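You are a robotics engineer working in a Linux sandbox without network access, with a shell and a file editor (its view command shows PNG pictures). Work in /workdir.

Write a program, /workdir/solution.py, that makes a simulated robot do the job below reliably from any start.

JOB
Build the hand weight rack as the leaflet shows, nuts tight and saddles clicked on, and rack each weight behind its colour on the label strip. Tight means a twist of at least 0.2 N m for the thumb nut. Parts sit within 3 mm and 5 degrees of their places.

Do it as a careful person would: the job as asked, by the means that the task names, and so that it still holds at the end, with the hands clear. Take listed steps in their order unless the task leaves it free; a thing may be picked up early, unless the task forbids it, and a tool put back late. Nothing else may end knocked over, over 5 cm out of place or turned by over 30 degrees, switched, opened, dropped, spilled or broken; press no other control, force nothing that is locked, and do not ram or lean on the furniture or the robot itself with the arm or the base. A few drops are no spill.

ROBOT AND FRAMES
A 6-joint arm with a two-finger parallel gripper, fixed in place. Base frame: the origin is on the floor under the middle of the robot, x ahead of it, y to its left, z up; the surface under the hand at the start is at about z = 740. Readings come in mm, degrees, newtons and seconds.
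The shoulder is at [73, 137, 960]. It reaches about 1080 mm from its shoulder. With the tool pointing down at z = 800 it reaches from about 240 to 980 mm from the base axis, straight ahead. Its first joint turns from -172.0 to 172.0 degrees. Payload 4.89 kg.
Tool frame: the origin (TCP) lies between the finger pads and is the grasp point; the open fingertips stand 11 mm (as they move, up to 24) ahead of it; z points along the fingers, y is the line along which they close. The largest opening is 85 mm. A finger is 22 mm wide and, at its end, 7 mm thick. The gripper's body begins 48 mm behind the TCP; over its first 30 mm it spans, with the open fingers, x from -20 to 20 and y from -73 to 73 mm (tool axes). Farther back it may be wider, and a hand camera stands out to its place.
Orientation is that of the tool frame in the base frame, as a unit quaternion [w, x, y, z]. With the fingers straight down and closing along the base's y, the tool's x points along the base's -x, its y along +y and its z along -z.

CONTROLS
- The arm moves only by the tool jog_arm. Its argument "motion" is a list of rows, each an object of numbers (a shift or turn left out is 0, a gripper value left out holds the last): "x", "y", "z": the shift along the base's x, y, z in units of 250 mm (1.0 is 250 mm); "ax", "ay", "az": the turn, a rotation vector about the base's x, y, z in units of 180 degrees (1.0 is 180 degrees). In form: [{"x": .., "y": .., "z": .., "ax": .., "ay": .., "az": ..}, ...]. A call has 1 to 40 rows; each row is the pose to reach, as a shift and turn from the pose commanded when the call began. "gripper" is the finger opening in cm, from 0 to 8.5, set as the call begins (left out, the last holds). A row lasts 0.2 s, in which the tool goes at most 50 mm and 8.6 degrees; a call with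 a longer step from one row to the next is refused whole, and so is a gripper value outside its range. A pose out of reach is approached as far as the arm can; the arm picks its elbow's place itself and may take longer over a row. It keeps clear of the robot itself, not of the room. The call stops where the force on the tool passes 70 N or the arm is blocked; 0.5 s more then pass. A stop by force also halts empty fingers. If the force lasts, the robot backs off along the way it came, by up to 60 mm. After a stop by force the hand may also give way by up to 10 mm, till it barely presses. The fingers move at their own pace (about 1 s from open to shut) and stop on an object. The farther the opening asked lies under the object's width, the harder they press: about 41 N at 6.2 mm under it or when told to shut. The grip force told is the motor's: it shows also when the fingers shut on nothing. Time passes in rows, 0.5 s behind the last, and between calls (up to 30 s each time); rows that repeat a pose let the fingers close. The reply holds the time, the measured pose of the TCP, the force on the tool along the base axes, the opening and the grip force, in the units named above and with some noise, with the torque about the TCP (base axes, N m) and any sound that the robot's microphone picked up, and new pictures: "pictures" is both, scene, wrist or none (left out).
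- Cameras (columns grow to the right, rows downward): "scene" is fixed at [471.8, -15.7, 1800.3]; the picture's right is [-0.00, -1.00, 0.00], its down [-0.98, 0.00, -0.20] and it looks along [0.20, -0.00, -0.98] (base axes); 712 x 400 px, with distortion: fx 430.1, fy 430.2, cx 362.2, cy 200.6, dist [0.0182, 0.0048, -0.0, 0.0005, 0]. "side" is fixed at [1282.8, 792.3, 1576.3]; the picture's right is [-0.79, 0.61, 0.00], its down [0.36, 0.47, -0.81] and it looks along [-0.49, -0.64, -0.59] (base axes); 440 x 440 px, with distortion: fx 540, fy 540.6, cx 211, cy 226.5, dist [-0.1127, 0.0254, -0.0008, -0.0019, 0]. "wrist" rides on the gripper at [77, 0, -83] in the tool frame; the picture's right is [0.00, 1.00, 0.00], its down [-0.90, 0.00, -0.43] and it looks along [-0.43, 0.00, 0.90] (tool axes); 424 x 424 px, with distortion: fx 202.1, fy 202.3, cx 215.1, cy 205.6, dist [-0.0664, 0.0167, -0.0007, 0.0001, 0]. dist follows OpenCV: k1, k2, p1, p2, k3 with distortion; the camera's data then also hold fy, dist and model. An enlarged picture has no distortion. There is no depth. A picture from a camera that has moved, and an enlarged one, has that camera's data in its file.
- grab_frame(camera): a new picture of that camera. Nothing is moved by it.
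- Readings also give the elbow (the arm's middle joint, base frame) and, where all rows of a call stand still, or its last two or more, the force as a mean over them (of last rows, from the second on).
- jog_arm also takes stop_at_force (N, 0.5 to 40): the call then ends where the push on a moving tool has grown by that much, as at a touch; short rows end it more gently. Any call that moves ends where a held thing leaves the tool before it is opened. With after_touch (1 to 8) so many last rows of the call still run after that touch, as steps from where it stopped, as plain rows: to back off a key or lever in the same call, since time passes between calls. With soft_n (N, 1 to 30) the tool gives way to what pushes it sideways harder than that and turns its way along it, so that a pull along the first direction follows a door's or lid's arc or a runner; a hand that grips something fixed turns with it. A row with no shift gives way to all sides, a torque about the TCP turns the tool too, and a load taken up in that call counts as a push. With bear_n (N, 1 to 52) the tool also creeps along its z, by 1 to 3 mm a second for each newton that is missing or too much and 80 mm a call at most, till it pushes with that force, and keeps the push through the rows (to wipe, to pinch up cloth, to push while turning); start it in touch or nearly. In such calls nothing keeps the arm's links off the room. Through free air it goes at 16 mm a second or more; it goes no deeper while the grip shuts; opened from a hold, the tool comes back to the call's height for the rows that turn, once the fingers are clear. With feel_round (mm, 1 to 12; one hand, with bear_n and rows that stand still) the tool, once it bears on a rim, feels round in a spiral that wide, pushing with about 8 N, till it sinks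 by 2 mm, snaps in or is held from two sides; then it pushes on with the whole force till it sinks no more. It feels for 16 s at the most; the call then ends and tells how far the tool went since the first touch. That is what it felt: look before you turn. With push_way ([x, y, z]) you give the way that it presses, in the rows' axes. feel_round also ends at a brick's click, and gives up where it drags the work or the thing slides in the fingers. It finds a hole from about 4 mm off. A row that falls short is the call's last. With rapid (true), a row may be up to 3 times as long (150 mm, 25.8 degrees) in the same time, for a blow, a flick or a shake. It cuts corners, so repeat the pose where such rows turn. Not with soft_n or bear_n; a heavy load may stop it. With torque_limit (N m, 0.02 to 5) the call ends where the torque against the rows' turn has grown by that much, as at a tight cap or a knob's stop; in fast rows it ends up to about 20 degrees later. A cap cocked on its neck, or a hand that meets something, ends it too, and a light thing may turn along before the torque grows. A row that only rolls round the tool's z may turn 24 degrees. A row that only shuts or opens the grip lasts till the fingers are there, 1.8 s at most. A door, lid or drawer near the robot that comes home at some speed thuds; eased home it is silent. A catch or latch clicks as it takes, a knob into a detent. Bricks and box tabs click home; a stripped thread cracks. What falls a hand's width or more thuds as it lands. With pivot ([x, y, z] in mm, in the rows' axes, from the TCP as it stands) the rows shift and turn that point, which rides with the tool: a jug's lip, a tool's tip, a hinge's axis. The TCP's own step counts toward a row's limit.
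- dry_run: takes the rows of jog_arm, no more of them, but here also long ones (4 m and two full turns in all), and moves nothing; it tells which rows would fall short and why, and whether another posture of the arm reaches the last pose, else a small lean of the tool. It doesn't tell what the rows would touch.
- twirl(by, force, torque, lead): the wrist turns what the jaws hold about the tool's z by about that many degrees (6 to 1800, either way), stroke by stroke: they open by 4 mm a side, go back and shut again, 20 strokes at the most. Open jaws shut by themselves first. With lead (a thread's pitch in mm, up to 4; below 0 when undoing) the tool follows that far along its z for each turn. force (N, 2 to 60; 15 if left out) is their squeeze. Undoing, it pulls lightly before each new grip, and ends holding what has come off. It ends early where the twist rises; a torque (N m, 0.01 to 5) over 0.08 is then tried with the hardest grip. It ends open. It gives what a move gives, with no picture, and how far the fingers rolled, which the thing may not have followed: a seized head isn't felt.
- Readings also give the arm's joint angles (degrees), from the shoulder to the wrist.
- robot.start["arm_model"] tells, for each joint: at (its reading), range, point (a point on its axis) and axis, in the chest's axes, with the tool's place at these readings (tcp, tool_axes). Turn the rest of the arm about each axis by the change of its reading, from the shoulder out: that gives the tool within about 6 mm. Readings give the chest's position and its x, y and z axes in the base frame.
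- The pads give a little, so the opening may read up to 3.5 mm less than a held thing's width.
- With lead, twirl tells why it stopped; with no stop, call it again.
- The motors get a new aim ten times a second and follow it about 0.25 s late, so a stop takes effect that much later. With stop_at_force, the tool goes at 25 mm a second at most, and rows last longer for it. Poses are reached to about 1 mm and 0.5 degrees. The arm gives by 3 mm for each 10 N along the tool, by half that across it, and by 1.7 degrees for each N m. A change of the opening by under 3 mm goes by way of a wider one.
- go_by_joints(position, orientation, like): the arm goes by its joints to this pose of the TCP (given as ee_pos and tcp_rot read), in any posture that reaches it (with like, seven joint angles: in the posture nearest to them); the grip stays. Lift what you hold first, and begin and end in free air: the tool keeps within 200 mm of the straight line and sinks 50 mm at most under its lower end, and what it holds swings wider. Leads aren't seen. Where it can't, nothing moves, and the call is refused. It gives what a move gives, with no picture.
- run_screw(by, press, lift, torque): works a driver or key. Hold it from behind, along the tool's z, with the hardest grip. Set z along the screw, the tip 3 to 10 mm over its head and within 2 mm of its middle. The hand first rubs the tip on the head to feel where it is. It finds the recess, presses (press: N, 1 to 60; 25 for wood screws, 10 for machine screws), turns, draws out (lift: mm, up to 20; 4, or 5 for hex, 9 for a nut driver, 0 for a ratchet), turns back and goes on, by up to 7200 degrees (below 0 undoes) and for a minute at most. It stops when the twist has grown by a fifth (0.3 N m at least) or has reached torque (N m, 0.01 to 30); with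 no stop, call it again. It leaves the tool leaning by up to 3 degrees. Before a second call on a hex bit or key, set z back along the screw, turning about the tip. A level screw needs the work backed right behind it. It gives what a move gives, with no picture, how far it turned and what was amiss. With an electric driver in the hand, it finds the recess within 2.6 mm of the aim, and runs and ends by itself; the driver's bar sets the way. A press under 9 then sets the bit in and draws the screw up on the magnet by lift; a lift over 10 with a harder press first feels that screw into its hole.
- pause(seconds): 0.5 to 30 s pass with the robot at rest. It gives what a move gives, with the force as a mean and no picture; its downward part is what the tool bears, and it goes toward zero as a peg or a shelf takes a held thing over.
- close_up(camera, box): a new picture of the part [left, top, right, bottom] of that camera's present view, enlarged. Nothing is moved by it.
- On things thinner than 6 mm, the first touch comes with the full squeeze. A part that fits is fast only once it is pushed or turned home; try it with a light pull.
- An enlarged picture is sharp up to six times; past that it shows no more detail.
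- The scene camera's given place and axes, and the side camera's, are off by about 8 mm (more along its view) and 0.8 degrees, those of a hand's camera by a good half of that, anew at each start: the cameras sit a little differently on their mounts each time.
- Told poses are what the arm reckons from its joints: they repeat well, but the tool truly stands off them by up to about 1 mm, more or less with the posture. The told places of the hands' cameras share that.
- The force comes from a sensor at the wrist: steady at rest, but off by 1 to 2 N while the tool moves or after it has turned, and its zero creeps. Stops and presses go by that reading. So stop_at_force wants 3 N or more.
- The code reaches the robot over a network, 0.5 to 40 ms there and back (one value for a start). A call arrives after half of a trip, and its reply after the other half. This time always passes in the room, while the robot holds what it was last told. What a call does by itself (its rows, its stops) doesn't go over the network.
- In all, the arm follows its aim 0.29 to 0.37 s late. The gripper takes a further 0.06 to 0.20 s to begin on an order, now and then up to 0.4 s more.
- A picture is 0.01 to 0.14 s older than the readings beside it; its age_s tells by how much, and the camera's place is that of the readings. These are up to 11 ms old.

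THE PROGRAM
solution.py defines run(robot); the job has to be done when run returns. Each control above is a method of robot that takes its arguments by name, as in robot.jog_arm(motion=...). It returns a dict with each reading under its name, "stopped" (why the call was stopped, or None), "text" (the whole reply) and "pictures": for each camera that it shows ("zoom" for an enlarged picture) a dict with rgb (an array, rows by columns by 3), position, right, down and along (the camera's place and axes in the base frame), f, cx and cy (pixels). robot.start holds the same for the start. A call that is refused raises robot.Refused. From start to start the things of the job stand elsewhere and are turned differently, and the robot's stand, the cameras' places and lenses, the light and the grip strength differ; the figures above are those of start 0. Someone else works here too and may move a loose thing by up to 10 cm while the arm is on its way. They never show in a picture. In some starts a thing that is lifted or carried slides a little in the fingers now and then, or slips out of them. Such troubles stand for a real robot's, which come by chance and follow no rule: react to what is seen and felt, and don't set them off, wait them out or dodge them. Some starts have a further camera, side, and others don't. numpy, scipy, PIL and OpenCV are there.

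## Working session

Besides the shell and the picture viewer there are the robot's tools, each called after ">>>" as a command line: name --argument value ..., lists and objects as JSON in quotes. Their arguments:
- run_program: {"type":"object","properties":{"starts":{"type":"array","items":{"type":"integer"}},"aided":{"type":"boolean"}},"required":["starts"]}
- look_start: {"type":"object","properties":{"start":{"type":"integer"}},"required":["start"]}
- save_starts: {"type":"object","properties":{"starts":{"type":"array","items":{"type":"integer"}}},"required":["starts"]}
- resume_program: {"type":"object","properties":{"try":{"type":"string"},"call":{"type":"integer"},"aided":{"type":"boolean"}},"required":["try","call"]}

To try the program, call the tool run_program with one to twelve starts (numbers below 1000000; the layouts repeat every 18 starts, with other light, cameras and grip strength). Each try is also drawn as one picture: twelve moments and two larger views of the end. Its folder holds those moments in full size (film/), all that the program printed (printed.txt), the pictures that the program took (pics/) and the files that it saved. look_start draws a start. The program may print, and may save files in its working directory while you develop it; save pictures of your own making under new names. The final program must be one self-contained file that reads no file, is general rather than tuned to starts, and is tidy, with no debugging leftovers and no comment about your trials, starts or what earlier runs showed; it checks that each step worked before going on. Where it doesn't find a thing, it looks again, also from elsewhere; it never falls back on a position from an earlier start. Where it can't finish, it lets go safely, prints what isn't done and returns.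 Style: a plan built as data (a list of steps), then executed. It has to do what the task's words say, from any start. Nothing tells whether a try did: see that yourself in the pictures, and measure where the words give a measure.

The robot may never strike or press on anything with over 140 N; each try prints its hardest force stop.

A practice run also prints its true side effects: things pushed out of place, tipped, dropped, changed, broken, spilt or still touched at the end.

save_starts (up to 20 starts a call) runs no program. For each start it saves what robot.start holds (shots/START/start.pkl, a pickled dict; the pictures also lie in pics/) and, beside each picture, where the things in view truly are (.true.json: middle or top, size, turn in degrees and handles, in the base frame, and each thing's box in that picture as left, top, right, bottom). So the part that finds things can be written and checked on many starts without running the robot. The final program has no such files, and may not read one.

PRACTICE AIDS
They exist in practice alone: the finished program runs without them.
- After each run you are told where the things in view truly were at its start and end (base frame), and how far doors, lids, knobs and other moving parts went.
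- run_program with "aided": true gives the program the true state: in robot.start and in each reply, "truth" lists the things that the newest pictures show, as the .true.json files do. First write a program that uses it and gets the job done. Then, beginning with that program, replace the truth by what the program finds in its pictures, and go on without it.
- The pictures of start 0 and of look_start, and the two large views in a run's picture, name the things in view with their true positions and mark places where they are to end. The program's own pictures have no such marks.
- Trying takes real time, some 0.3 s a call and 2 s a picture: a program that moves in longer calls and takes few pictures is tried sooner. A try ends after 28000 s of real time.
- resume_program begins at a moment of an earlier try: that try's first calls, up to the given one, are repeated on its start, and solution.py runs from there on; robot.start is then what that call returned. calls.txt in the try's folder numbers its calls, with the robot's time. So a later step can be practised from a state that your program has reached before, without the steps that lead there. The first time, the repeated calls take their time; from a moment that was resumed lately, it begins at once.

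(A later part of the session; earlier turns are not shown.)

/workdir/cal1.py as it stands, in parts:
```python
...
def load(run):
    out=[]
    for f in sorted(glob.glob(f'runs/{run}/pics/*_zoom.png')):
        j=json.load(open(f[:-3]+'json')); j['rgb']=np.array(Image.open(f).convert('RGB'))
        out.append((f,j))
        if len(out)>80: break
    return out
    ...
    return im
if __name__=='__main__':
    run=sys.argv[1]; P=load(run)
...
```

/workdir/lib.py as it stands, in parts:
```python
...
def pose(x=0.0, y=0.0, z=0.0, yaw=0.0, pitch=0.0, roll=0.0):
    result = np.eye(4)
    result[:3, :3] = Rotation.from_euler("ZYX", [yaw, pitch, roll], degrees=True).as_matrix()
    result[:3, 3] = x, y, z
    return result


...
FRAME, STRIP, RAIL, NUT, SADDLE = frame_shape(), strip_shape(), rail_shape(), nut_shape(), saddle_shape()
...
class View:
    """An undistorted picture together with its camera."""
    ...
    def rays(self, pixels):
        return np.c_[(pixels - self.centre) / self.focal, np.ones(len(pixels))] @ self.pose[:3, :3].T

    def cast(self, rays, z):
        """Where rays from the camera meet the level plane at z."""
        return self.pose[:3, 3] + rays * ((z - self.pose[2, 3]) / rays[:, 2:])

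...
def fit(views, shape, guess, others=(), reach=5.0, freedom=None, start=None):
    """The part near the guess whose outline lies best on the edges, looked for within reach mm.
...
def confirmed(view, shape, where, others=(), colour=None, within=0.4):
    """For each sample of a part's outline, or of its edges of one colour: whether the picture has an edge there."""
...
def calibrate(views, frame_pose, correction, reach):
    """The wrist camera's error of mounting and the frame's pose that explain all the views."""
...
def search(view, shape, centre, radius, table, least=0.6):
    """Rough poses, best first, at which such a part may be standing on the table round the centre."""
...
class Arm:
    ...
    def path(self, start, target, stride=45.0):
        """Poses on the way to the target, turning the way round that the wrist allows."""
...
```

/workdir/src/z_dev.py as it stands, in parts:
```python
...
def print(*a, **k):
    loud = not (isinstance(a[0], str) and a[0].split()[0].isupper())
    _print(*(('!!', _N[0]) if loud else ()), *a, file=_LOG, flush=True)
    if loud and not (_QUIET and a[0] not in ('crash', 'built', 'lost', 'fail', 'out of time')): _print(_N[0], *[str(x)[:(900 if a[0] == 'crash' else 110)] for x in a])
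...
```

View /workdir/v/cal0.png

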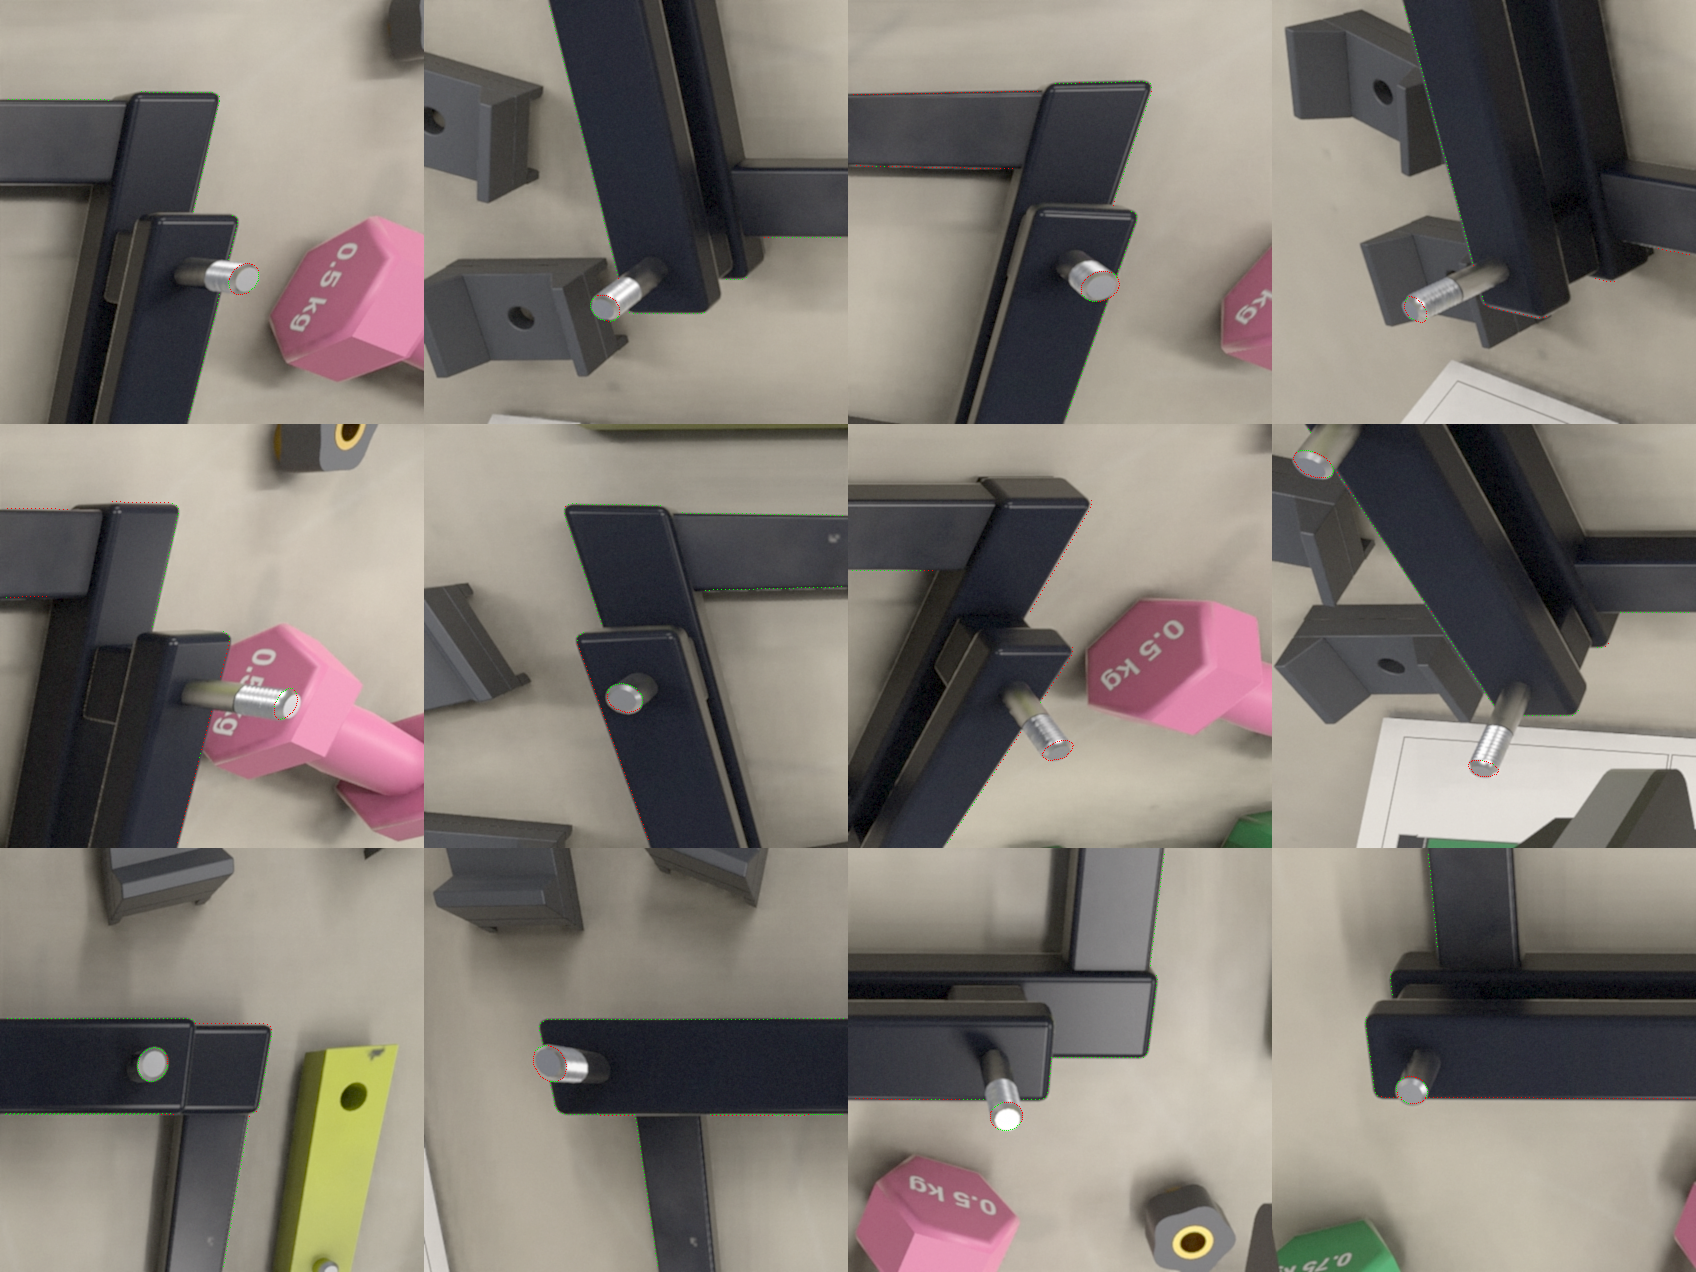

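```bash
cd /workdir && export OMP_NUM_THREADS=1 && cat > cal2.py <<'EOF'
import sys, glob, os
from cal1 import *
from multiprocessing import Pool
def one(run):
    try:
        out=[]
        for f in sorted(glob.glob(f'runs/{run}/pics/0[0-5]?_zoom.png'))[:27]:
            j=json.load(open(f[:-3]+'json')); j['rgb']=np.array(Image.open(f).convert('RGB')); out.append((f,j))
        P=out
        v=View(P[1][1],np.eye(4),85)
        c0=v.cast(v.rays(np.array([[212,212.]])),740)[0]
        g=search(v,FRAME,c0,200,740.,least=0.5)
        fr=fit([v],FRAME,g[0],reach=12)
        vs=[View(j,np.eye(4),85) for f,j in P[2:26] if j['rgb'].shape[1]==424]
        wide=[v for v in vs if v.focal<240][:8]; close=[v for v in vs if v.focal>=400]
        res=[]
        for turn in (0,180):
            c,f=calibrate(wide,fr.pose@pose(yaw=turn),np.eye(4),14)
            c,f=calibrate(close,f,c,8)
            res.append([np.percentile([confirmed(v,FRAME,f,within=w).mean() for v in close],25) for w in (0.4,0.7,1.0)]+[np.mean([confirmed(v,FRAME,f,within=w).mean() for v in close]) for w in (0.4,1.0)])
        res.sort(key=lambda r:-r[0])
        return run,len(close),np.round(res,2).tolist()
    except Exception as e: return run,repr(e)
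if __name__=='__main__':
    runs=[os.path.basename(r) for p in sys.argv[1:] for r in sorted(glob.glob(f'runs/{p}_start*'))]
    with Pool(2) as p:
        for r in p.imap(one,runs): print(*r,flush=True)
EOF
time python3 cal2.py 024 023 020 019 014
```

```text
024_start244 16 [[0.73, 0.76, 0.78, 0.78, 0.83], [0.36, 0.38, 0.39, 0.4, 0.43]]
024_start245 16 [[0.73, 0.78, 0.81, 0.8, 0.86], [0.38, 0.4, 0.4, 0.44, 0.46]]
024_start246 16 [[0.7, 0.77, 0.81, 0.8, 0.86], [0.06, 0.12, 0.12, 0.18, 0.29]]
024_start247 16 [[0.61, 0.76, 0.79, 0.68, 0.85], [0.32, 0.37, 0.39, 0.37, 0.45]]
024_start248 16 [[0.72, 0.8, 0.81, 0.75, 0.87], [0.35, 0.35, 0.37, 0.4, 0.45]]
024_start249 16 [[0.71, 0.79, 0.82, 0.77, 0.86], [0.15, 0.22, 0.22, 0.27, 0.35]]
024_start250 16 [[0.71, 0.76, 0.78, 0.77, 0.85], [0.05, 0.06, 0.07, 0.17, 0.23]]
024_start251 16 [[0.66, 0.75, 0.77, 0.74, 0.84], [0.18, 0.2, 0.21, 0.28, 0.34]]
024_start252 16 [[0.53, 0.82, 0.85, 0.68, 0.9], [0.22, 0.37, 0.37, 0.36, 0.45]]
024_start253 16 [[0.67, 0.79, 0.8, 0.74, 0.86], [0.34, 0.36, 0.36, 0.4, 0.44]]
023_start234 16 [[0.65, 0.81, 0.85, 0.74, 0.89], [0.34, 0.36, 0.37, 0.38, 0.46]]
023_start235 16 [[0.7, 0.8, 0.82, 0.79, 0.84], [0.36, 0.38, 0.39, 0.42, 0.45]]
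023_start236 16 [[0.68, 0.76, 0.8, 0.74, 0.85], [0.36, 0.37, 0.38, 0.4, 0.44]]
023_start237 16 [[0.66, 0.77, 0.78, 0.74, 0.86], [0.36, 0.41, 0.42, 0.41, 0.46]]
023_start238 16 [[0.73, 0.77, 0.79, 0.79, 0.86], [0.12, 0.14, 0.15, 0.25, 0.3]]
023_start239 16 [[0.69, 0.76, 0.78, 0.77, 0.85], [0.15, 0.18, 0.19, 0.22, 0.3]]
023_start240 16 [[0.73, 0.77, 0.78, 0.78, 0.82], [0.03, 0.03, 0.03, 0.13, 0.16]]
023_start241 16 [[0.67, 0.78, 0.8, 0.73, 0.86], [0.34, 0.35, 0.37, 0.39, 0.44]]
023_start242 16 [[0.76, 0.78, 0.79, 0.79, 0.87], [0.37, 0.39, 0.41, 0.42, 0.46]]
023_start243 16 [[0.63, 0.78, 0.8, 0.71, 0.86], [0.07, 0.11, 0.14, 0.18, 0.22]]
020_start224 16 [[0.74, 0.78, 0.8, 0.77, 0.87], [0.37, 0.41, 0.42, 0.42, 0.47]]
020_start225 16 [[0.61, 0.75, 0.81, 0.75, 0.87], [0.35, 0.39, 0.41, 0.39, 0.47]]
020_start226 16 [[0.64, 0.74, 0.78, 0.73, 0.84], [0.35, 0.35, 0.36, 0.4, 0.44]]
020_start227 16 [[0.69, 0.76, 0.82, 0.73, 0.87], [0.35, 0.37, 0.38, 0.4, 0.45]]
020_start228 16 [[0.69, 0.8, 0.83, 0.78, 0.87], [0.05, 0.08, 0.11, 0.16, 0.24]]
020_start229 16 [[0.69, 0.75, 0.81, 0.74, 0.86], [0.36, 0.38, 0.4, 0.39, 0.46]]
020_start230 16 [[0.73, 0.78, 0.8, 0.77, 0.86], [0.36, 0.38, 0.38, 0.4, 0.46]]
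020_start231 16 [[0.72, 0.81, 0.83, 0.75, 0.87], [0.37, 0.39, 0.4, 0.42, 0.47]]
020_start232 16 [[0.62, 0.76, 0.81, 0.71, 0.85], [0.35, 0.38, 0.39, 0.41, 0.47]]
020_start233 16 [[0.59, 0.74, 0.77, 0.64, 0.85], [0.33, 0.34, 0.36, 0.37, 0.42]]
019_start212 16 [[0.7, 0.77, 0.79, 0.73, 0.87], [0.22, 0.2, 0.23, 0.3, 0.35]]
019_start213 16 [[0.55, 0.74, 0.8, 0.67, 0.85], [0.33, 0.4, 0.43, 0.37, 0.48]]
019_start214 16 [[0.52, 0.74, 0.76, 0.68, 0.83], [0.3, 0.37, 0.38, 0.37, 0.43]]
019_start215 16 [[0.73, 0.78, 0.8, 0.76, 0.86], [0.34, 0.38, 0.38, 0.41, 0.47]]
019_start216 16 [[0.75, 0.78, 0.84, 0.77, 0.86], [0.36, 0.38, 0.38, 0.39, 0.42]]
019_start217 16 [[0.62, 0.76, 0.78, 0.71, 0.85], [0.3, 0.37, 0.38, 0.36, 0.44]]
019_start218 16 [[0.68, 0.76, 0.79, 0.76, 0.85], [0.35, 0.37, 0.4, 0.39, 0.47]]
019_start219 16 [[0.67, 0.75, 0.79, 0.75, 0.86], [0.38, 0.41, 0.41, 0.41, 0.45]]
019_start220 16 [[0.72, 0.76, 0.83, 0.76, 0.87], [0.37, 0.38, 0.38, 0.42, 0.44]]
019_start221 16 [[0.72, 0.75, 0.76, 0.79, 0.84], [0.17, 0.2, 0.28, 0.27, 0.36]]
019_start222 16 [[0.64, 0.75, 0.76, 0.73, 0.84], [0.35, 0.36, 0.36, 0.39, 0.44]]
019_start223 16 [[0.66, 0.75, 0.81, 0.7, 0.87], [0.02, 0.09, 0.1, 0.18, 0.28]]
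014_start181 16 [[0.67, 0.77, 0.83, 0.74, 0.87], [0.16, 0.15, 0.21, 0.26, 0.34]]
014_start182 16 [[0.73, 0.75, 0.77, 0.74, 0.85], [0.35, 0.37, 0.39, 0.41, 0.47]]
014_start183 16 [[0.68, 0.77, 0.78, 0.76, 0.86], [0.37, 0.4, 0.41, 0.4, 0.46]]
014_start184 16 [[0.62, 0.81, 0.83, 0.72, 0.87], [0.32, 0.37, 0.37, 0.37, 0.44]]
014_start185 16 [[0.71, 0.76, 0.78, 0.74, 0.85], [0.12, 0.11, 0.14, 0.2, 0.27]]
014_start187 16 [[0.6, 0.78, 0.82, 0.69, 0.87], [0.07, 0.14, 0.18, 0.15, 0.27]]
014_start188 16 [[0.7, 0.78, 0.79, 0.73, 0.86], [0.37, 0.38, 0.4, 0.39, 0.47]]
014_start189 16 [[0.63, 0.77, 0.79, 0.7, 0.86], [0.34, 0.37, 0.38, 0.37, 0.43]]
014_start190 16 [[0.69, 0.75, 0.79, 0.74, 0.85], [0.07, 0.13, 0.08, 0.19, 0.27]]
014_start191 16 [[0.7, 0.76, 0.81, 0.72, 0.87], [0.36, 0.41, 0.42, 0.38, 0.46]]
014_start193 16 [[0.76, 0.79, 0.81, 0.8, 0.87], [0.36, 0.37, 0.39, 0.41, 0.45]]
014_start195 16 [[0.57, 0.78, 0.78, 0.63, 0.86], [0.29, 0.37, 0.38, 0.35, 0.46]]
real	2m58.277s
user	5m49.970s
sys	0m1.122s
```

```bash
cd /workdir && sed -n 215,600p src/e_bench.py
```

```text
        details = [apply(thing.pose, block((x - 5, x + 5), (-5, 5), (15,))) for x in shape.details]
        details = [detail for detail in details if view.shows(detail, others).all()]
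        if thing.match > SEEN and len(details) > 1:
            views = [self.arm.look(details[k], 22) for k in sorted({0, len(details) // 2, len(details) - 1})]
            thing = fit(views, shape, guess, others, 2, freedom, thing.pose)
        return thing

    def hidden(self, part):
        """Whether other things stand between the camera and much of the part."""
        eye = (self.arm.pose @ CAMERA_MOUNT)[:3, 3]
        entries = [ray_entry(eye, part.cloud, thing.pose, thing.shape.boxes) for thing in self.things(part)]
        return (np.min(entries, axis=0) < 0.98).mean() > 0.6

    def missing(self):
        known = [part.shape for part in self.parts() + self.in_hand()]
        return [shape for shape in dict.fromkeys(self.shapes) if known.count(shape) < self.shapes.count(shape)]

    def survey(self, wanted, near=None):
        """Looks over the table, spot by spot and ever more thoroughly, until none of the wanted parts is missing."""
        spots = [apply(self.facing, (x, y, 0)) for x, y in SURVEY_SPOTS]
        looks = list(product((False, True), spots))[:-4]
        if near is not None:
            near = np.r_[near[:2], self.table]
            looks.sort(key=lambda look: 150 * look[0] + np.linalg.norm(look[1] - near))
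            looks = [(False, near), (True, near)] + looks
        for thorough, spot in looks:
            if thorough:
                self.hunt(spot, wanted)
            else:
                self.scan(spot)
            if not set(wanted) & set(self.missing()):
                return

    def add(self, part):
        self.loose.append(part)
        self.spots.append(Thing(part.shape, part.pose))

    def scan(self, spot):
        """Forgets the parts round the spot that are gone, and takes note of new ones that stand upright."""
        view = self.look_over(spot)

        def in_sight(part):
            return view.shows(part.cloud, self.things(part)).mean()

        for part in list(self.loose):
            if in_sight(part) > 0.9 and fit([view], part.shape, part.pose, self.things(part), 3).match < 0.5:
                self.loose.remove(part)
        for shape in self.missing():
            for guess in search(view, shape, spot, 300, self.table):
                middle = apply(guess, [shape.middle])
                if any(box_distance(middle, thing.pose, thing.shape.boxes)[0] < 4 for thing in self.things()):
                    continue
                rough = fit([view], shape, guess, self.things())
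                if rough.match > 0.4 and in_sight(rough) > 0.75:
                    part = self.examine(shape, rough.pose, self.things(), 4)
                    if part.match > PLAINLY_SEEN:
                        self.add(part)

    def hunt(self, spot, wanted):
        """Looks round the spot for parts that have fallen over or on to other things."""
        views = self.look_round(spot)
        for shape in [shape for shape in self.missing() if shape in wanted]:
            traces = Traces(views, shape, self.things(), spot - [260, 260, 0], spot + [260, 260, 150])
            roughs = [rough for rough in (traces.best_pose(self.random) for _ in range(6)) if rough is not None]
            roughs = [rough for rough in roughs if self.overhang(rough[:3, 3]) < 200]
            for rough in sorted(roughs, key=lambda rough: self.overhang(rough[:3, 3]) > 40)[:3]:
                part = self.identify(shape, rough)
                if part:
                    self.add(part)
                    break

    def identify(self, shape, rough):
        """The part near this pose, however it lies, or None if there is no such part."""
        points = apply(rough, shape.points)
        views = self.look_round(points.mean(0), points)
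        if shape in (*BARS, *WEIGHTS):
            low = np.maximum(points.min(0) - 25, [-np.inf, -np.inf, self.table])
            rough = Traces(views, shape, self.things(), low, points.max(0) + 25).best_pose(self.random)
        if rough is None:
            return None
        part = (fit_tumbled_bar if shape in BARS else fit_tumbled)(views, shape, rough, self.things(), self.table)
        part.pose = shape.settled(part.pose, self.table)
        print('IDENT', shape.name, [v.n for v in views], '%.2f' % part.match, part.middle, 'up', part.pose[2, :3])  # dev
        return part if part.match > SEEN - 0.05 else None

    def free_places(self, part, near):
        """The best poses at which the part can be laid on the table, clear of all else and within easy reach."""
        def merit(place, overhang):
            reach = np.linalg.norm(place[:2, 3] - self.arm.axis)
            room = self.clearance(apply(place, part.shape.cloud), part, 40)
            return room - 2 * overhang - max(0, reach - 780, 380 - reach) / 4 - level_distance(place, near) / 15

        spots = [spot for spot in self.spots if spot.shape in BARS or part.shape not in BARS]
        turns = (-4, 0, 4) if part.shape in BARS else (0, 45, 90, 135)
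        places = [pose(*spot.middle[:2], self.table, bearing_of(spot.pose[:3, 0])) @ pose(0, y, 0, turn)
                  for spot, y, turn in product(spots, (-20, -10, 0, 10, 20), turns)]
        places = [place for place in places if not self.over_frame(place[:3, 3])]
        overhangs = self.overhang(np.array([apply(place, part.shape.points) for place in places])).max(1)
        best = []
        for k in np.argsort([-merit(*each) for each in zip(places, overhangs)]):
            if len(best) < 5 and all(distance(places[k], each) > 15 or angle_between(places[k], each) > 30
                                     for each in best):
                best.append(places[k])
        return [place @ pose(yaw=yaw) for place in best for yaw in (0, 180)[:1 + (part.shape.symmetry != 180)]]

    def over_frame(self, point):
        return (np.abs(apply(inverse(self.frame), point)) < FRAME.size / 2)[:2].all()
```

```bash
cd /workdir && sed -n 1,400p src/f_build.py
```

```text
# ------------------------------------------------------------------ handling parts

PLAY = 6                        # how much wider than a part the fingers need room to open


@dataclass
class Grasp:
    hand: np.ndarray            # the hand's pose in the part's axes
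    width: float
    cost: float


@lru_cache
def grasps_of(shape, leaning):
    """The ways to hold a part: from straight above it, or else from all sides."""
    if shape is NUT:            # each hold: where, how wide, how far the tips reach past, its cost
        holds = [(pose(z=9, yaw=yaw), 26, 6, 0) for yaw in range(0, 180, 18 if leaning else 36)]
    elif shape is SADDLE:
        holds = [(pose(z=11), 33, 8, 0), (pose(z=17, yaw=90), 52, 7, 3)]
    elif shape in BARS:
        holds = [(pose(x, 0, 8), shape.size[1], 5.4, abs(x) / 4) for x in (0, -12, 12)]
        thickness = shape.boxes[0, 1, 2]
        if leaning:             # also by its thickness, and across two opposite edges
            diagonal = shape.size[1], thickness
            holds += [(pose(0, y, thickness / 2, roll=90), thickness, 5, 0) for y in (-9.5, 9.5)]
            holds += [(pose(z=thickness / 2, roll=side * bearing_of(diagonal)), np.hypot(*diagonal) - 1, 9, 2)
                      for side in (-1, 1)]
    else:
        holds = [(pose(z=shape.middle[2], roll=roll), 24, 16, 0) for roll in (range(0, 360, 10) if leaning else (0,))]
    if not leaning:
        pitches, shares, sides = (0,), (1,), (0,)
    elif shape in BARS:
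        pitches, shares, sides = range(0, 360, 15), (1, 0.6, 0.2), (0,)
    elif shape in WEIGHTS:
        pitches, shares, sides = range(0, 360, 6), (1, 0.7, 0.45), (0,)
    else:
        pitches, shares, sides = range(0, 360, 6), (1, 0.7, 0.45, 0.25, 0.05), (0, -2, 2)
    leans = [pose(yaw=yaw, pitch=pitch) for yaw in (0, 180) for pitch in pitches]
    return [Grasp(spot @ lean @ shifted(np.eye(4), side, 0, fingertip(width) - share * depth),
                  width, cost + 6 * (1 - share))
            for (spot, width, depth, cost), lean, share, side in product(holds, leans, shares, sides)]


def crooked_grasps(part):
    """Grasps from straight above at any turn of the hand. They hold the part by its corners or else square it up."""
    points = apply(part.pose, part.shape.points)
    widths = {yaw: np.ptp(points @ pose(yaw=yaw)[:3, 1]) for yaw in range(0, 360, 10)}
    return [Grasp(inverse(part.pose) @ pose(*part.middle, yaw) @ pose(z=fingertip(width) - 3), width, 8)
            for yaw, width in widths.items() if width < WIDE - 20]


def end_grasps(shape):
    """Pairs of grasps that lean out over an end of a bar: one from its underside and the like from its top."""
    thickness, width = shape.boxes[0, 1, 2], shape.size[1]
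    hands = [pose(yaw=yaw) @ pose(shape.size[0] / 2 - 24, 0, 2.5 + 11 * np.sin(np.radians(lean)), pitch=lean)
             @ pose(z=fingertip(width)) for yaw in (0, 180) for lean in (30, 40, 50, 58)]
    return [(Grasp(pose(z=thickness, roll=180) @ hand, width, 0), Grasp(hand, width, 0)) for hand in hands]


def least_match(part):
    """The match that a part has at least if it lies where it is thought to."""
    if tilt_of(part.pose) > 2:
        return SEEN - 0.1
    return PLAINLY_SEEN if part.shape in BARS else SEEN


class Handler:
    """Picks parts up, carries them and puts them down."""

    def __init__(self, arm, bench):
        self.arm, self.bench = arm, bench
        self.width = 0.0        # of what the fingers hold
        self.play = PLAY

    def effort(self, hand, width, part):
        """How awkward it is to come to the part with the hand at this pose, and to leave again."""
        if tilt_of(hand) > 62:
            return np.inf
        floor = apply(hand, hand_cloud(round(width) + 3))[:, 2].min() - self.bench.table
        if floor < 1.2:
            return np.inf
        roll = abs(self.arm.roll(hand))
        spare = FULL_STRETCH - max(self.arm.stretch(hand), self.arm.stretch(shifted(hand, z=90)))
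        if roll > 162 or spare < 3 or self.arm.cramped(hand @ pose(z=60)):
            return np.inf
        ways = [np.eye(3)[2], hand[:3, 2]][:1 + (tilt_of(hand) > 5)]
        points = apply(hand, hand_cloud(round(width) + self.play if width else 0))
        points = np.vstack([points] + [points + far * way for way in ways for far in (18, 40)])
        room = self.bench.clearance(points, part, 5)
        if room < -1:
            return np.inf
        return roll / 100 + tilt_of(hand) / 20 + max(0, 25 - spare) / 6 + 1.5 * (5 - room + max(0, 2.5 - floor))

    def best_move(self, part, goals, leaning=False):
        """The cost, the grasp and the goal of the easiest way to bring the part to one of the goals."""
        shape = part.shape
        goals = [goal @ turn for goal in goals for turn in shape.turns]
        turning = [angle_between(part.pose, goal) / 200 for goal in goals]
        options = [(grasp.cost + self.effort(part.pose @ grasp.hand, grasp.width, part), grasp)
                   for grasp in grasps_of(shape, leaning) + (crooked_grasps(part) if leaning else [])]
        best = np.inf, None, None
        for cost, grasp in sorted(options, key=lambda option: option[0]):
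            if cost >= best[0]:
                break
            if box_distance(shape.cloud, grasp.hand, hand_boxes(grasp.width)[-5:]).min() < 12:
                continue
            for goal, turn in zip(goals, turning):
                hand = goal @ grasp.hand
                if cost + turn + tilt_of(hand) / 20 < best[0]:
                    move = cost + turn + self.effort(hand, grasp.width, part), grasp, goal
                    best = min(best, move, key=lambda each: each[0])
        return best

    def travel(self, target):
        """Goes up, across and down to the target, nowhere much higher than what stands in the way calls for."""
        arm, bench = self.arm, self.bench
        points, least, margin, stride = hand_cloud(round(arm.gap)), 60.0, 18.0, 29.0
        if bench.held:
            points = np.vstack([points, bench.held.cloud])
            least, margin, stride = 18.0, 13 + bench.held.shape.size[0] / 50, 22.0

        def height_needed(where):
            level = apply(at_height(where, 0), points)
            z = max(bench.table + least - level[:, 2].min(), min(arm.pose[2, 3], target[2, 3]))
            while bench.clearance(level + [0, 0, z], enough=margin) < margin:
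                z += 6
            return z

        way = [arm.pose] + arm.path(arm.pose, at_height(target, arm.pose[2, 3]), stride)
        heights = maximum_filter1d([height_needed(each) for each in way], 3)
        heights[[0, -1]] = np.maximum(heights[[0, -1]], (arm.pose[2, 3], target[2, 3]))
        ramps = stride * np.abs(np.subtract.outer(range(len(way)), range(len(way))))
        way = [arm.reachable(at_height(*each)) for each in zip(way, (heights - ramps).max(1))]
        if not arm.is_at(way[0], 2, 1):
            arm.move(way[0], stride)
            self.check_grip()
        if not arm.is_at(way[-1], 2, 1):
            arm.follow(way[1:] + way[-1:])
            self.check_grip()
        if not arm.is_at(target, 2, 1):
            arm.move(target, stride)
            self.check_grip()

    def check_grip(self):
        if self.bench.held and self.arm.gap < self.width - 4:
            raise Trouble(f"the {self.bench.held.shape.name} has slipped")

    def take(self, part, goals, leaning=False):
        """Picks the part up so that it can be brought to one of the goals, and tells to which."""
        arm, bench = self.arm, self.bench
        _, grasp, goal = self.best_move(part, goals, leaning)
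        if grasp:
            self.travel(part.pose @ grasp.hand @ pose(z=95))
            arm.grip(grasp.width + 30)
            seen = bench.examine(part.shape, part.pose, bench.things(part))
            if seen.match > least_match(part):
                part.pose = seen.pose
            elif not bench.hidden(part):
                bench.loose.remove(part)
                raise Trouble(f"the {part.shape.name} is no longer where it lay")
            _, grasp, goal = self.best_move(part, [goal], leaning)
        if not grasp:
            raise Trouble(f"the fingers cannot get at the {part.shape.name}")
        self.reach_round(part, grasp)
        self.pick_up(part, grasp)
        return goal

    def reach_round(self, part, grasp):
        """Brings the open fingers to either side of the part."""
        arm, hand = self.arm, part.pose @ grasp.hand
        if angle_between(arm.pose, hand) > 15:
            self.travel(hand @ pose(z=95))
        points = apply(hand, hand_cloud(round(grasp.width)))
        floor = (points[:, 2].min() - self.bench.table - 2) / (abs(hand[2, 1]) + 0.01)
        arm.grip(grasp.width + np.clip(min(self.bench.clearance(points, part), 2 * floor), 4, 16))
        proud = apply(inverse(grasp.hand), part.shape.points)[:, 2].max() + fingertip(grasp.width)
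        before = hand @ pose(z=min(proud + 5, 50))
        arm.move(hand @ pose(z=60))
        touched = arm.feel(before, 6, 5)
        if not touched:
            arm.settle(before)
            touched = arm.feel(hand, 6)
        if touched and distance(arm.pose, hand) > 2:
            self.bench.loose.remove(part)
            raise Trouble(f"the fingers met something on their way to the {part.shape.name}")
        if not touched:
            arm.settle(hand)

    def clasp(self, part, grasp):
        """Shuts the fingers on the part."""
        arm, bench = self.arm, self.bench
        arm.grip(SHUT)
        bench.loose.remove(part)
        if abs(arm.gap - grasp.width) > 3.5:
            arm.grip(max(arm.gap, grasp.width) + 6)
            raise Trouble(f"the {part.shape.name} was not grasped as meant")
        bench.held, self.width = Thing(part.shape, inverse(grasp.hand)), arm.gap

    def pick_up(self, part, grasp):
        arm, bench = self.arm, self.bench
        self.clasp(part, grasp)
        seen = bench.examine(part.shape, part.pose, bench.things(), 4)
        if seen.match > least_match(part) - (0.1 if part.shape in BARS else 0.2):
            bench.held.pose = inverse(arm.pose) @ seen.pose
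        elif not bench.hidden(part):
            self.release()
            raise Trouble(f"the {part.shape.name} is not seen in the fingers")
        start = arm.pose
        caught = arm.feel(shifted(start, z=20), 18, 5)
        self.check_grip()
        if caught:
            arm.move(start)
            self.release()
            raise Trouble(f"the {part.shape.name} is caught on something")

    def measure_held(self):
        """Measures how the part sits in the fingers."""
        arm, held = self.arm, self.bench.held
        self.check_grip()
        back = inverse(held.pose)
        slides = [back @ pose(x, 0, z, pitch=pitch) @ held.pose
                  for x, z, pitch in product((-6, 0, 6), (6, 0, -6, -12), (-10, 0, 10))]
        seen = self.bench.examine(held.shape, arm.pose @ held.pose, (), 4, spread(2, 0.3, 1, 0.1, 2, 0.1, back), slides)
        print('HELD', held.shape.name, '%.2f' % seen.match, (inverse(arm.pose) @ seen.pose - held.pose)[:3, 3], turn_between(held.pose, inverse(arm.pose) @ seen.pose))  # dev
        if seen.match < SEEN - 0.1:
            raise Trouble(f"the {held.shape.name} does not sit in the fingers as it did")
        held.pose = inverse(arm.pose) @ seen.pose

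    def hand_for(self, goal, above=0.0):
        """The hand's pose that puts the held part so far above the goal."""
        return shifted(goal, z=above) @ inverse(self.bench.held.pose)

    def awkwardness(self, goal):
        """What it takes to bring the held part to this goal."""
        hand = self.hand_for(goal)
        return min(self.effort(hand, self.width, None), 100 + tilt_of(hand)) + angle_between(hand, self.arm.pose) / 200

    def height_over(self, goal):
        return (self.arm.pose @ self.bench.held.pose)[2, 3] - goal[2, 3]

    def lower(self, goal):
        """Lowers the part until it bears on something, and tells how far above the goal that is."""
        self.arm.feel(shifted(self.arm.pose, z=-self.height_over(goal) - 3), 6, 2)
        self.check_grip()
        return self.height_over(goal)

    def release(self):
        self.arm.grip(self.arm.gap + (11 if abs(self.arm.pose[2, 1]) < 0.3 else 5))
        self.bench.held = None
        self.withdraw(70)

    def withdraw(self, way):
        with suppress(OutOfReach):
            self.arm.move(self.arm.pose @ pose(z=way), 15)

    def put_down(self, goal):
        self.travel(self.hand_for(goal, 20))
        self.lower(shifted(goal, z=-10))
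        self.release()

    def rearrange(self, part):
        """Makes one move toward having the part upright and clear of other things."""
        bench, shape = self.bench, part.shape
        spots = bench.free_places(part, part.pose)
        tipped = [[spot @ pose(z=lift) @ shape.resting(*rest) for spot in spots]
                  for rest, lift in product(shape.rests, (4, 12) if shape in BARS else (2,))]
        handy = ([place for place in places if self.can_right(part, place)] for places in tipped
                 if shape not in BARS and not self.can_right(part, part.pose))
        better = ([place for place in places if self.is_better(part, place)] for places in tipped)
        other = (bench.random.permutation(places)[:2] for places in tipped)
        if not (self.lay_out(part, [spots]) or self.turn_over(part) or self.lay_out(part, handy)
                or self.lay_out(part, better) or self.make_room(part) or self.lay_out(part, other)):
            bench.loose.remove(part)
            raise Trouble(f"the fingers cannot get at the {shape.name}")

    def can_right(self, part, place):
        """Whether at this place the part could be taken in a way that allows it to be set upright."""
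        return any(self.effort(place @ grasp.hand, grasp.width, part) < np.inf
                   for grasp in grasps_of(part.shape, True) if tilt_of(grasp.hand) < 55)

    def room_round(self, part, where):
        """A measure of the room round and over the part at this pose, and above all round its middle."""
        points = np.vstack([apply(where, part.shape.cloud) + (0, 0, z) for z in (0, 20)])
        weights = np.tile(1 + 8 * (np.abs(part.shape.cloud[:, 0]) < 30), 2)
        return np.average(np.sqrt(self.bench.clearances(points, part, 30).clip(0)), weights=weights) ** 2

    def is_better(self, part, place):
        """Whether the part would be more nearly upright at the place, or else easier to get at."""
        return (tilt_of(place) < max(tilt_of(part.pose) - 15, 50) or self.bench.over_frame(part.middle)
                or self.room_round(part, place) > self.room_round(part, part.pose) + 2)

    def lay_out(self, part, choices):
        """Brings the part to a place in the first of these lists for which that can be done; tells whether it can."""
        for places in choices:
            places = [place for place in places if self.bench.clearance(apply(place, part.shape.cloud), part) > 5]
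            if places and self.best_move(part, places, leaning=True)[1]:
                print('LAYOUT', part.shape.name, round(tilt_of(places[0])))  # dev
                place = self.take(part, places, leaning=True)
                self.put_down(place)
                self.bench.survey([part.shape], place[:3, 3])
                return True
        return False

    def swing(self, shape, lying, grasp):
        """A bar's poses while it is raised by the grasped end, until it stands on the other."""
        along = np.sign(grasp.hand[0, 3]) * lying[:3, 0]
        foot = lying[:3, 3] - along * shape.size[0] / 2
        axis = np.cross(along, (0, 0, 1)) / np.hypot(*along[:2])
        poses = [twist(np.r_[foot, angle * axis]) @ shifted(lying, *-foot)
                 for angle in np.linspace(0, np.arccos(along[2]), 31)]
        return [shifted(each, z=self.bench.table - apply(each, shape.points)[:, 2].min()) for each in poses]

    def turn_over(self, part):
        """Stands a bar that is upside down on its end, takes it from the other side and lays it down, if it can."""
        arm, bench, shape = self.arm, self.bench, part.shape
        if shape is not STRIP or tilt_of(part.pose) < 170 or part.middle[2] > bench.table + 10:
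            return False
        upright = pose(*part.middle[:2], bench.table, bearing_of(part.pose[:3, 0]))

        def cost(grasps):
            first, second = [[each @ grasp.hand for each in self.swing(shape, lying, grasp)[::30]]
                             for lying, grasp in zip((part.pose, upright), grasps)]
            if max(arm.stretch(hand) for hand in arm.path(first[1], second[1])) > FULL_STRETCH - 40:
                return np.inf
            return sum(self.effort(hand, shape.size[1], part) for hand in first + second)

        first, second = min(end_grasps(shape), key=cost)
        if cost((first, second)) == np.inf:
            return False
        print('TURNOVER', shape.name, first.hand[:3, 3], tilt_of(second.hand))  # dev
        rising, sinking = self.swing(shape, part.pose, first), self.swing(shape, upright, second)[::-1]
        self.travel(part.pose @ first.hand @ pose(z=95))
        self.reach_round(part, first)
        self.clasp(part, first)
        arm.follow([self.hand_for(each, 2) for each in rising + rising[-1:]])
        self.lower(rising[-1])
        self.release()
        bench.loose.append(Thing(shape, rising[-1]))
        self.reach_round(bench.loose[-1], second)
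        self.clasp(bench.loose[-1], second)
        arm.move(self.hand_for(rising[-1], 5))
        arm.move(self.hand_for(sinking[0], 5))
        arm.follow([self.hand_for(each, 2) for each in sinking[:-1]])
        arm.feel(self.hand_for(upright), 8, 2)
        self.release()
        bench.survey([shape], upright[:3, 3])
        return True

    def best_drag(self, mover, part):
        """The room that the part gains by the best drag of the mover, the hand's pose for that and its way."""
        bench, lying, points = self.bench, mover.pose, mover.cloud
        top = points[np.linalg.norm(points[:, :2] - mover.middle[:2], axis=1) < 16]
        top = top[top[:, 2] > top[:, 2].max() - 1.5].mean(0)
        hands = [pose(*top, yaw, lean) @ pose(-11 * np.sign(lean), 0, fingertip(SHUT))
                 for yaw in bearing_of(lying[:3, 0]) + np.arange(0, 360, 30) for lean in (0, 20, 40, 55)]
        hand = min(hands, key=lambda each: self.effort(each, SHUT, mover))
        moved = np.vstack([points, apply(hand, hand_cloud(SHUT))])
        ways, tightest = [np.zeros(3)], min(bench.clearance(moved, mover), 0) - 1
        for yaw in bearing_of(lying[:3, 0]) + np.arange(0, 360, 30):
            line = [pose(yaw=yaw)[:3, 0] * far for far in range(6, 150, 6)]
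            ways += takewhile(lambda way: bench.clearance(moved + way, mover, 5) > tightest, line)
        merits = []
        for way in ways:
            mover.pose = shifted(lying, *way)
            merits.append(self.room_round(part, part.pose) - bench.overhang(points + way).max() / 3
                          - np.linalg.norm(way) / 50)
        mover.pose = lying
        gain = max(merits) - merits[0] if self.effort(hand, SHUT, mover) < np.inf else 0
        return gain, hand, ways[np.argmax(merits)]

    def make_room(self, part):
        """Draws the part or a neighbour aside, with the shut fingertips on top of it, if that gains room."""
        arm, bench = self.arm, self.bench
        drags = {mover: self.best_drag(mover, part) for mover in bench.loose
                 if box_distance(part.cloud, mover.pose, mover.shape.boxes).min() < 20}
        mover = max(drags, key=lambda each: drags[each][0])
        gain, hand, way = drags[mover]
        if gain < 0.5:
            return False
        print('DRAG', mover.shape.name, way.round(), mover is part, '%.0f' % gain)  # dev
        arm.grip(SHUT)
        self.travel(hand @ pose(z=50))
        bench.loose = [each for each in bench.loose if each not in (part, mover)]
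        if not arm.feel(shifted(hand, z=5), 6, 5):
            arm.feel(shifted(hand, z=-6), 6, 2)
        shares = np.r_[0, 0, 0, 0, np.linspace(0, 1, int(min(np.linalg.norm(way) / 2.5 + 2, 35))), 1]
        arm.jog([shifted(arm.pose, *share * way) for share in shares], bear_n=12, push_way=[0, 0, -1])
        arm.move(shifted(arm.pose, z=6))
        self.withdraw(70)
        bench.survey([part.shape, mover.shape], part.middle)
        return True

    def free_hand(self):
        """Lays what the hand may hold on a free spot of the table, and rises."""
        arm, bench = self.arm, self.bench
        if bench.held and arm.gap > 5:
            shape = bench.held.shape
            places = [spot @ shape.resting(*rest) @ turn for spot in bench.free_places(bench.held, arm.pose)
                      for rest in ((0, 0), *shape.rests) for turn in shape.turns]
```

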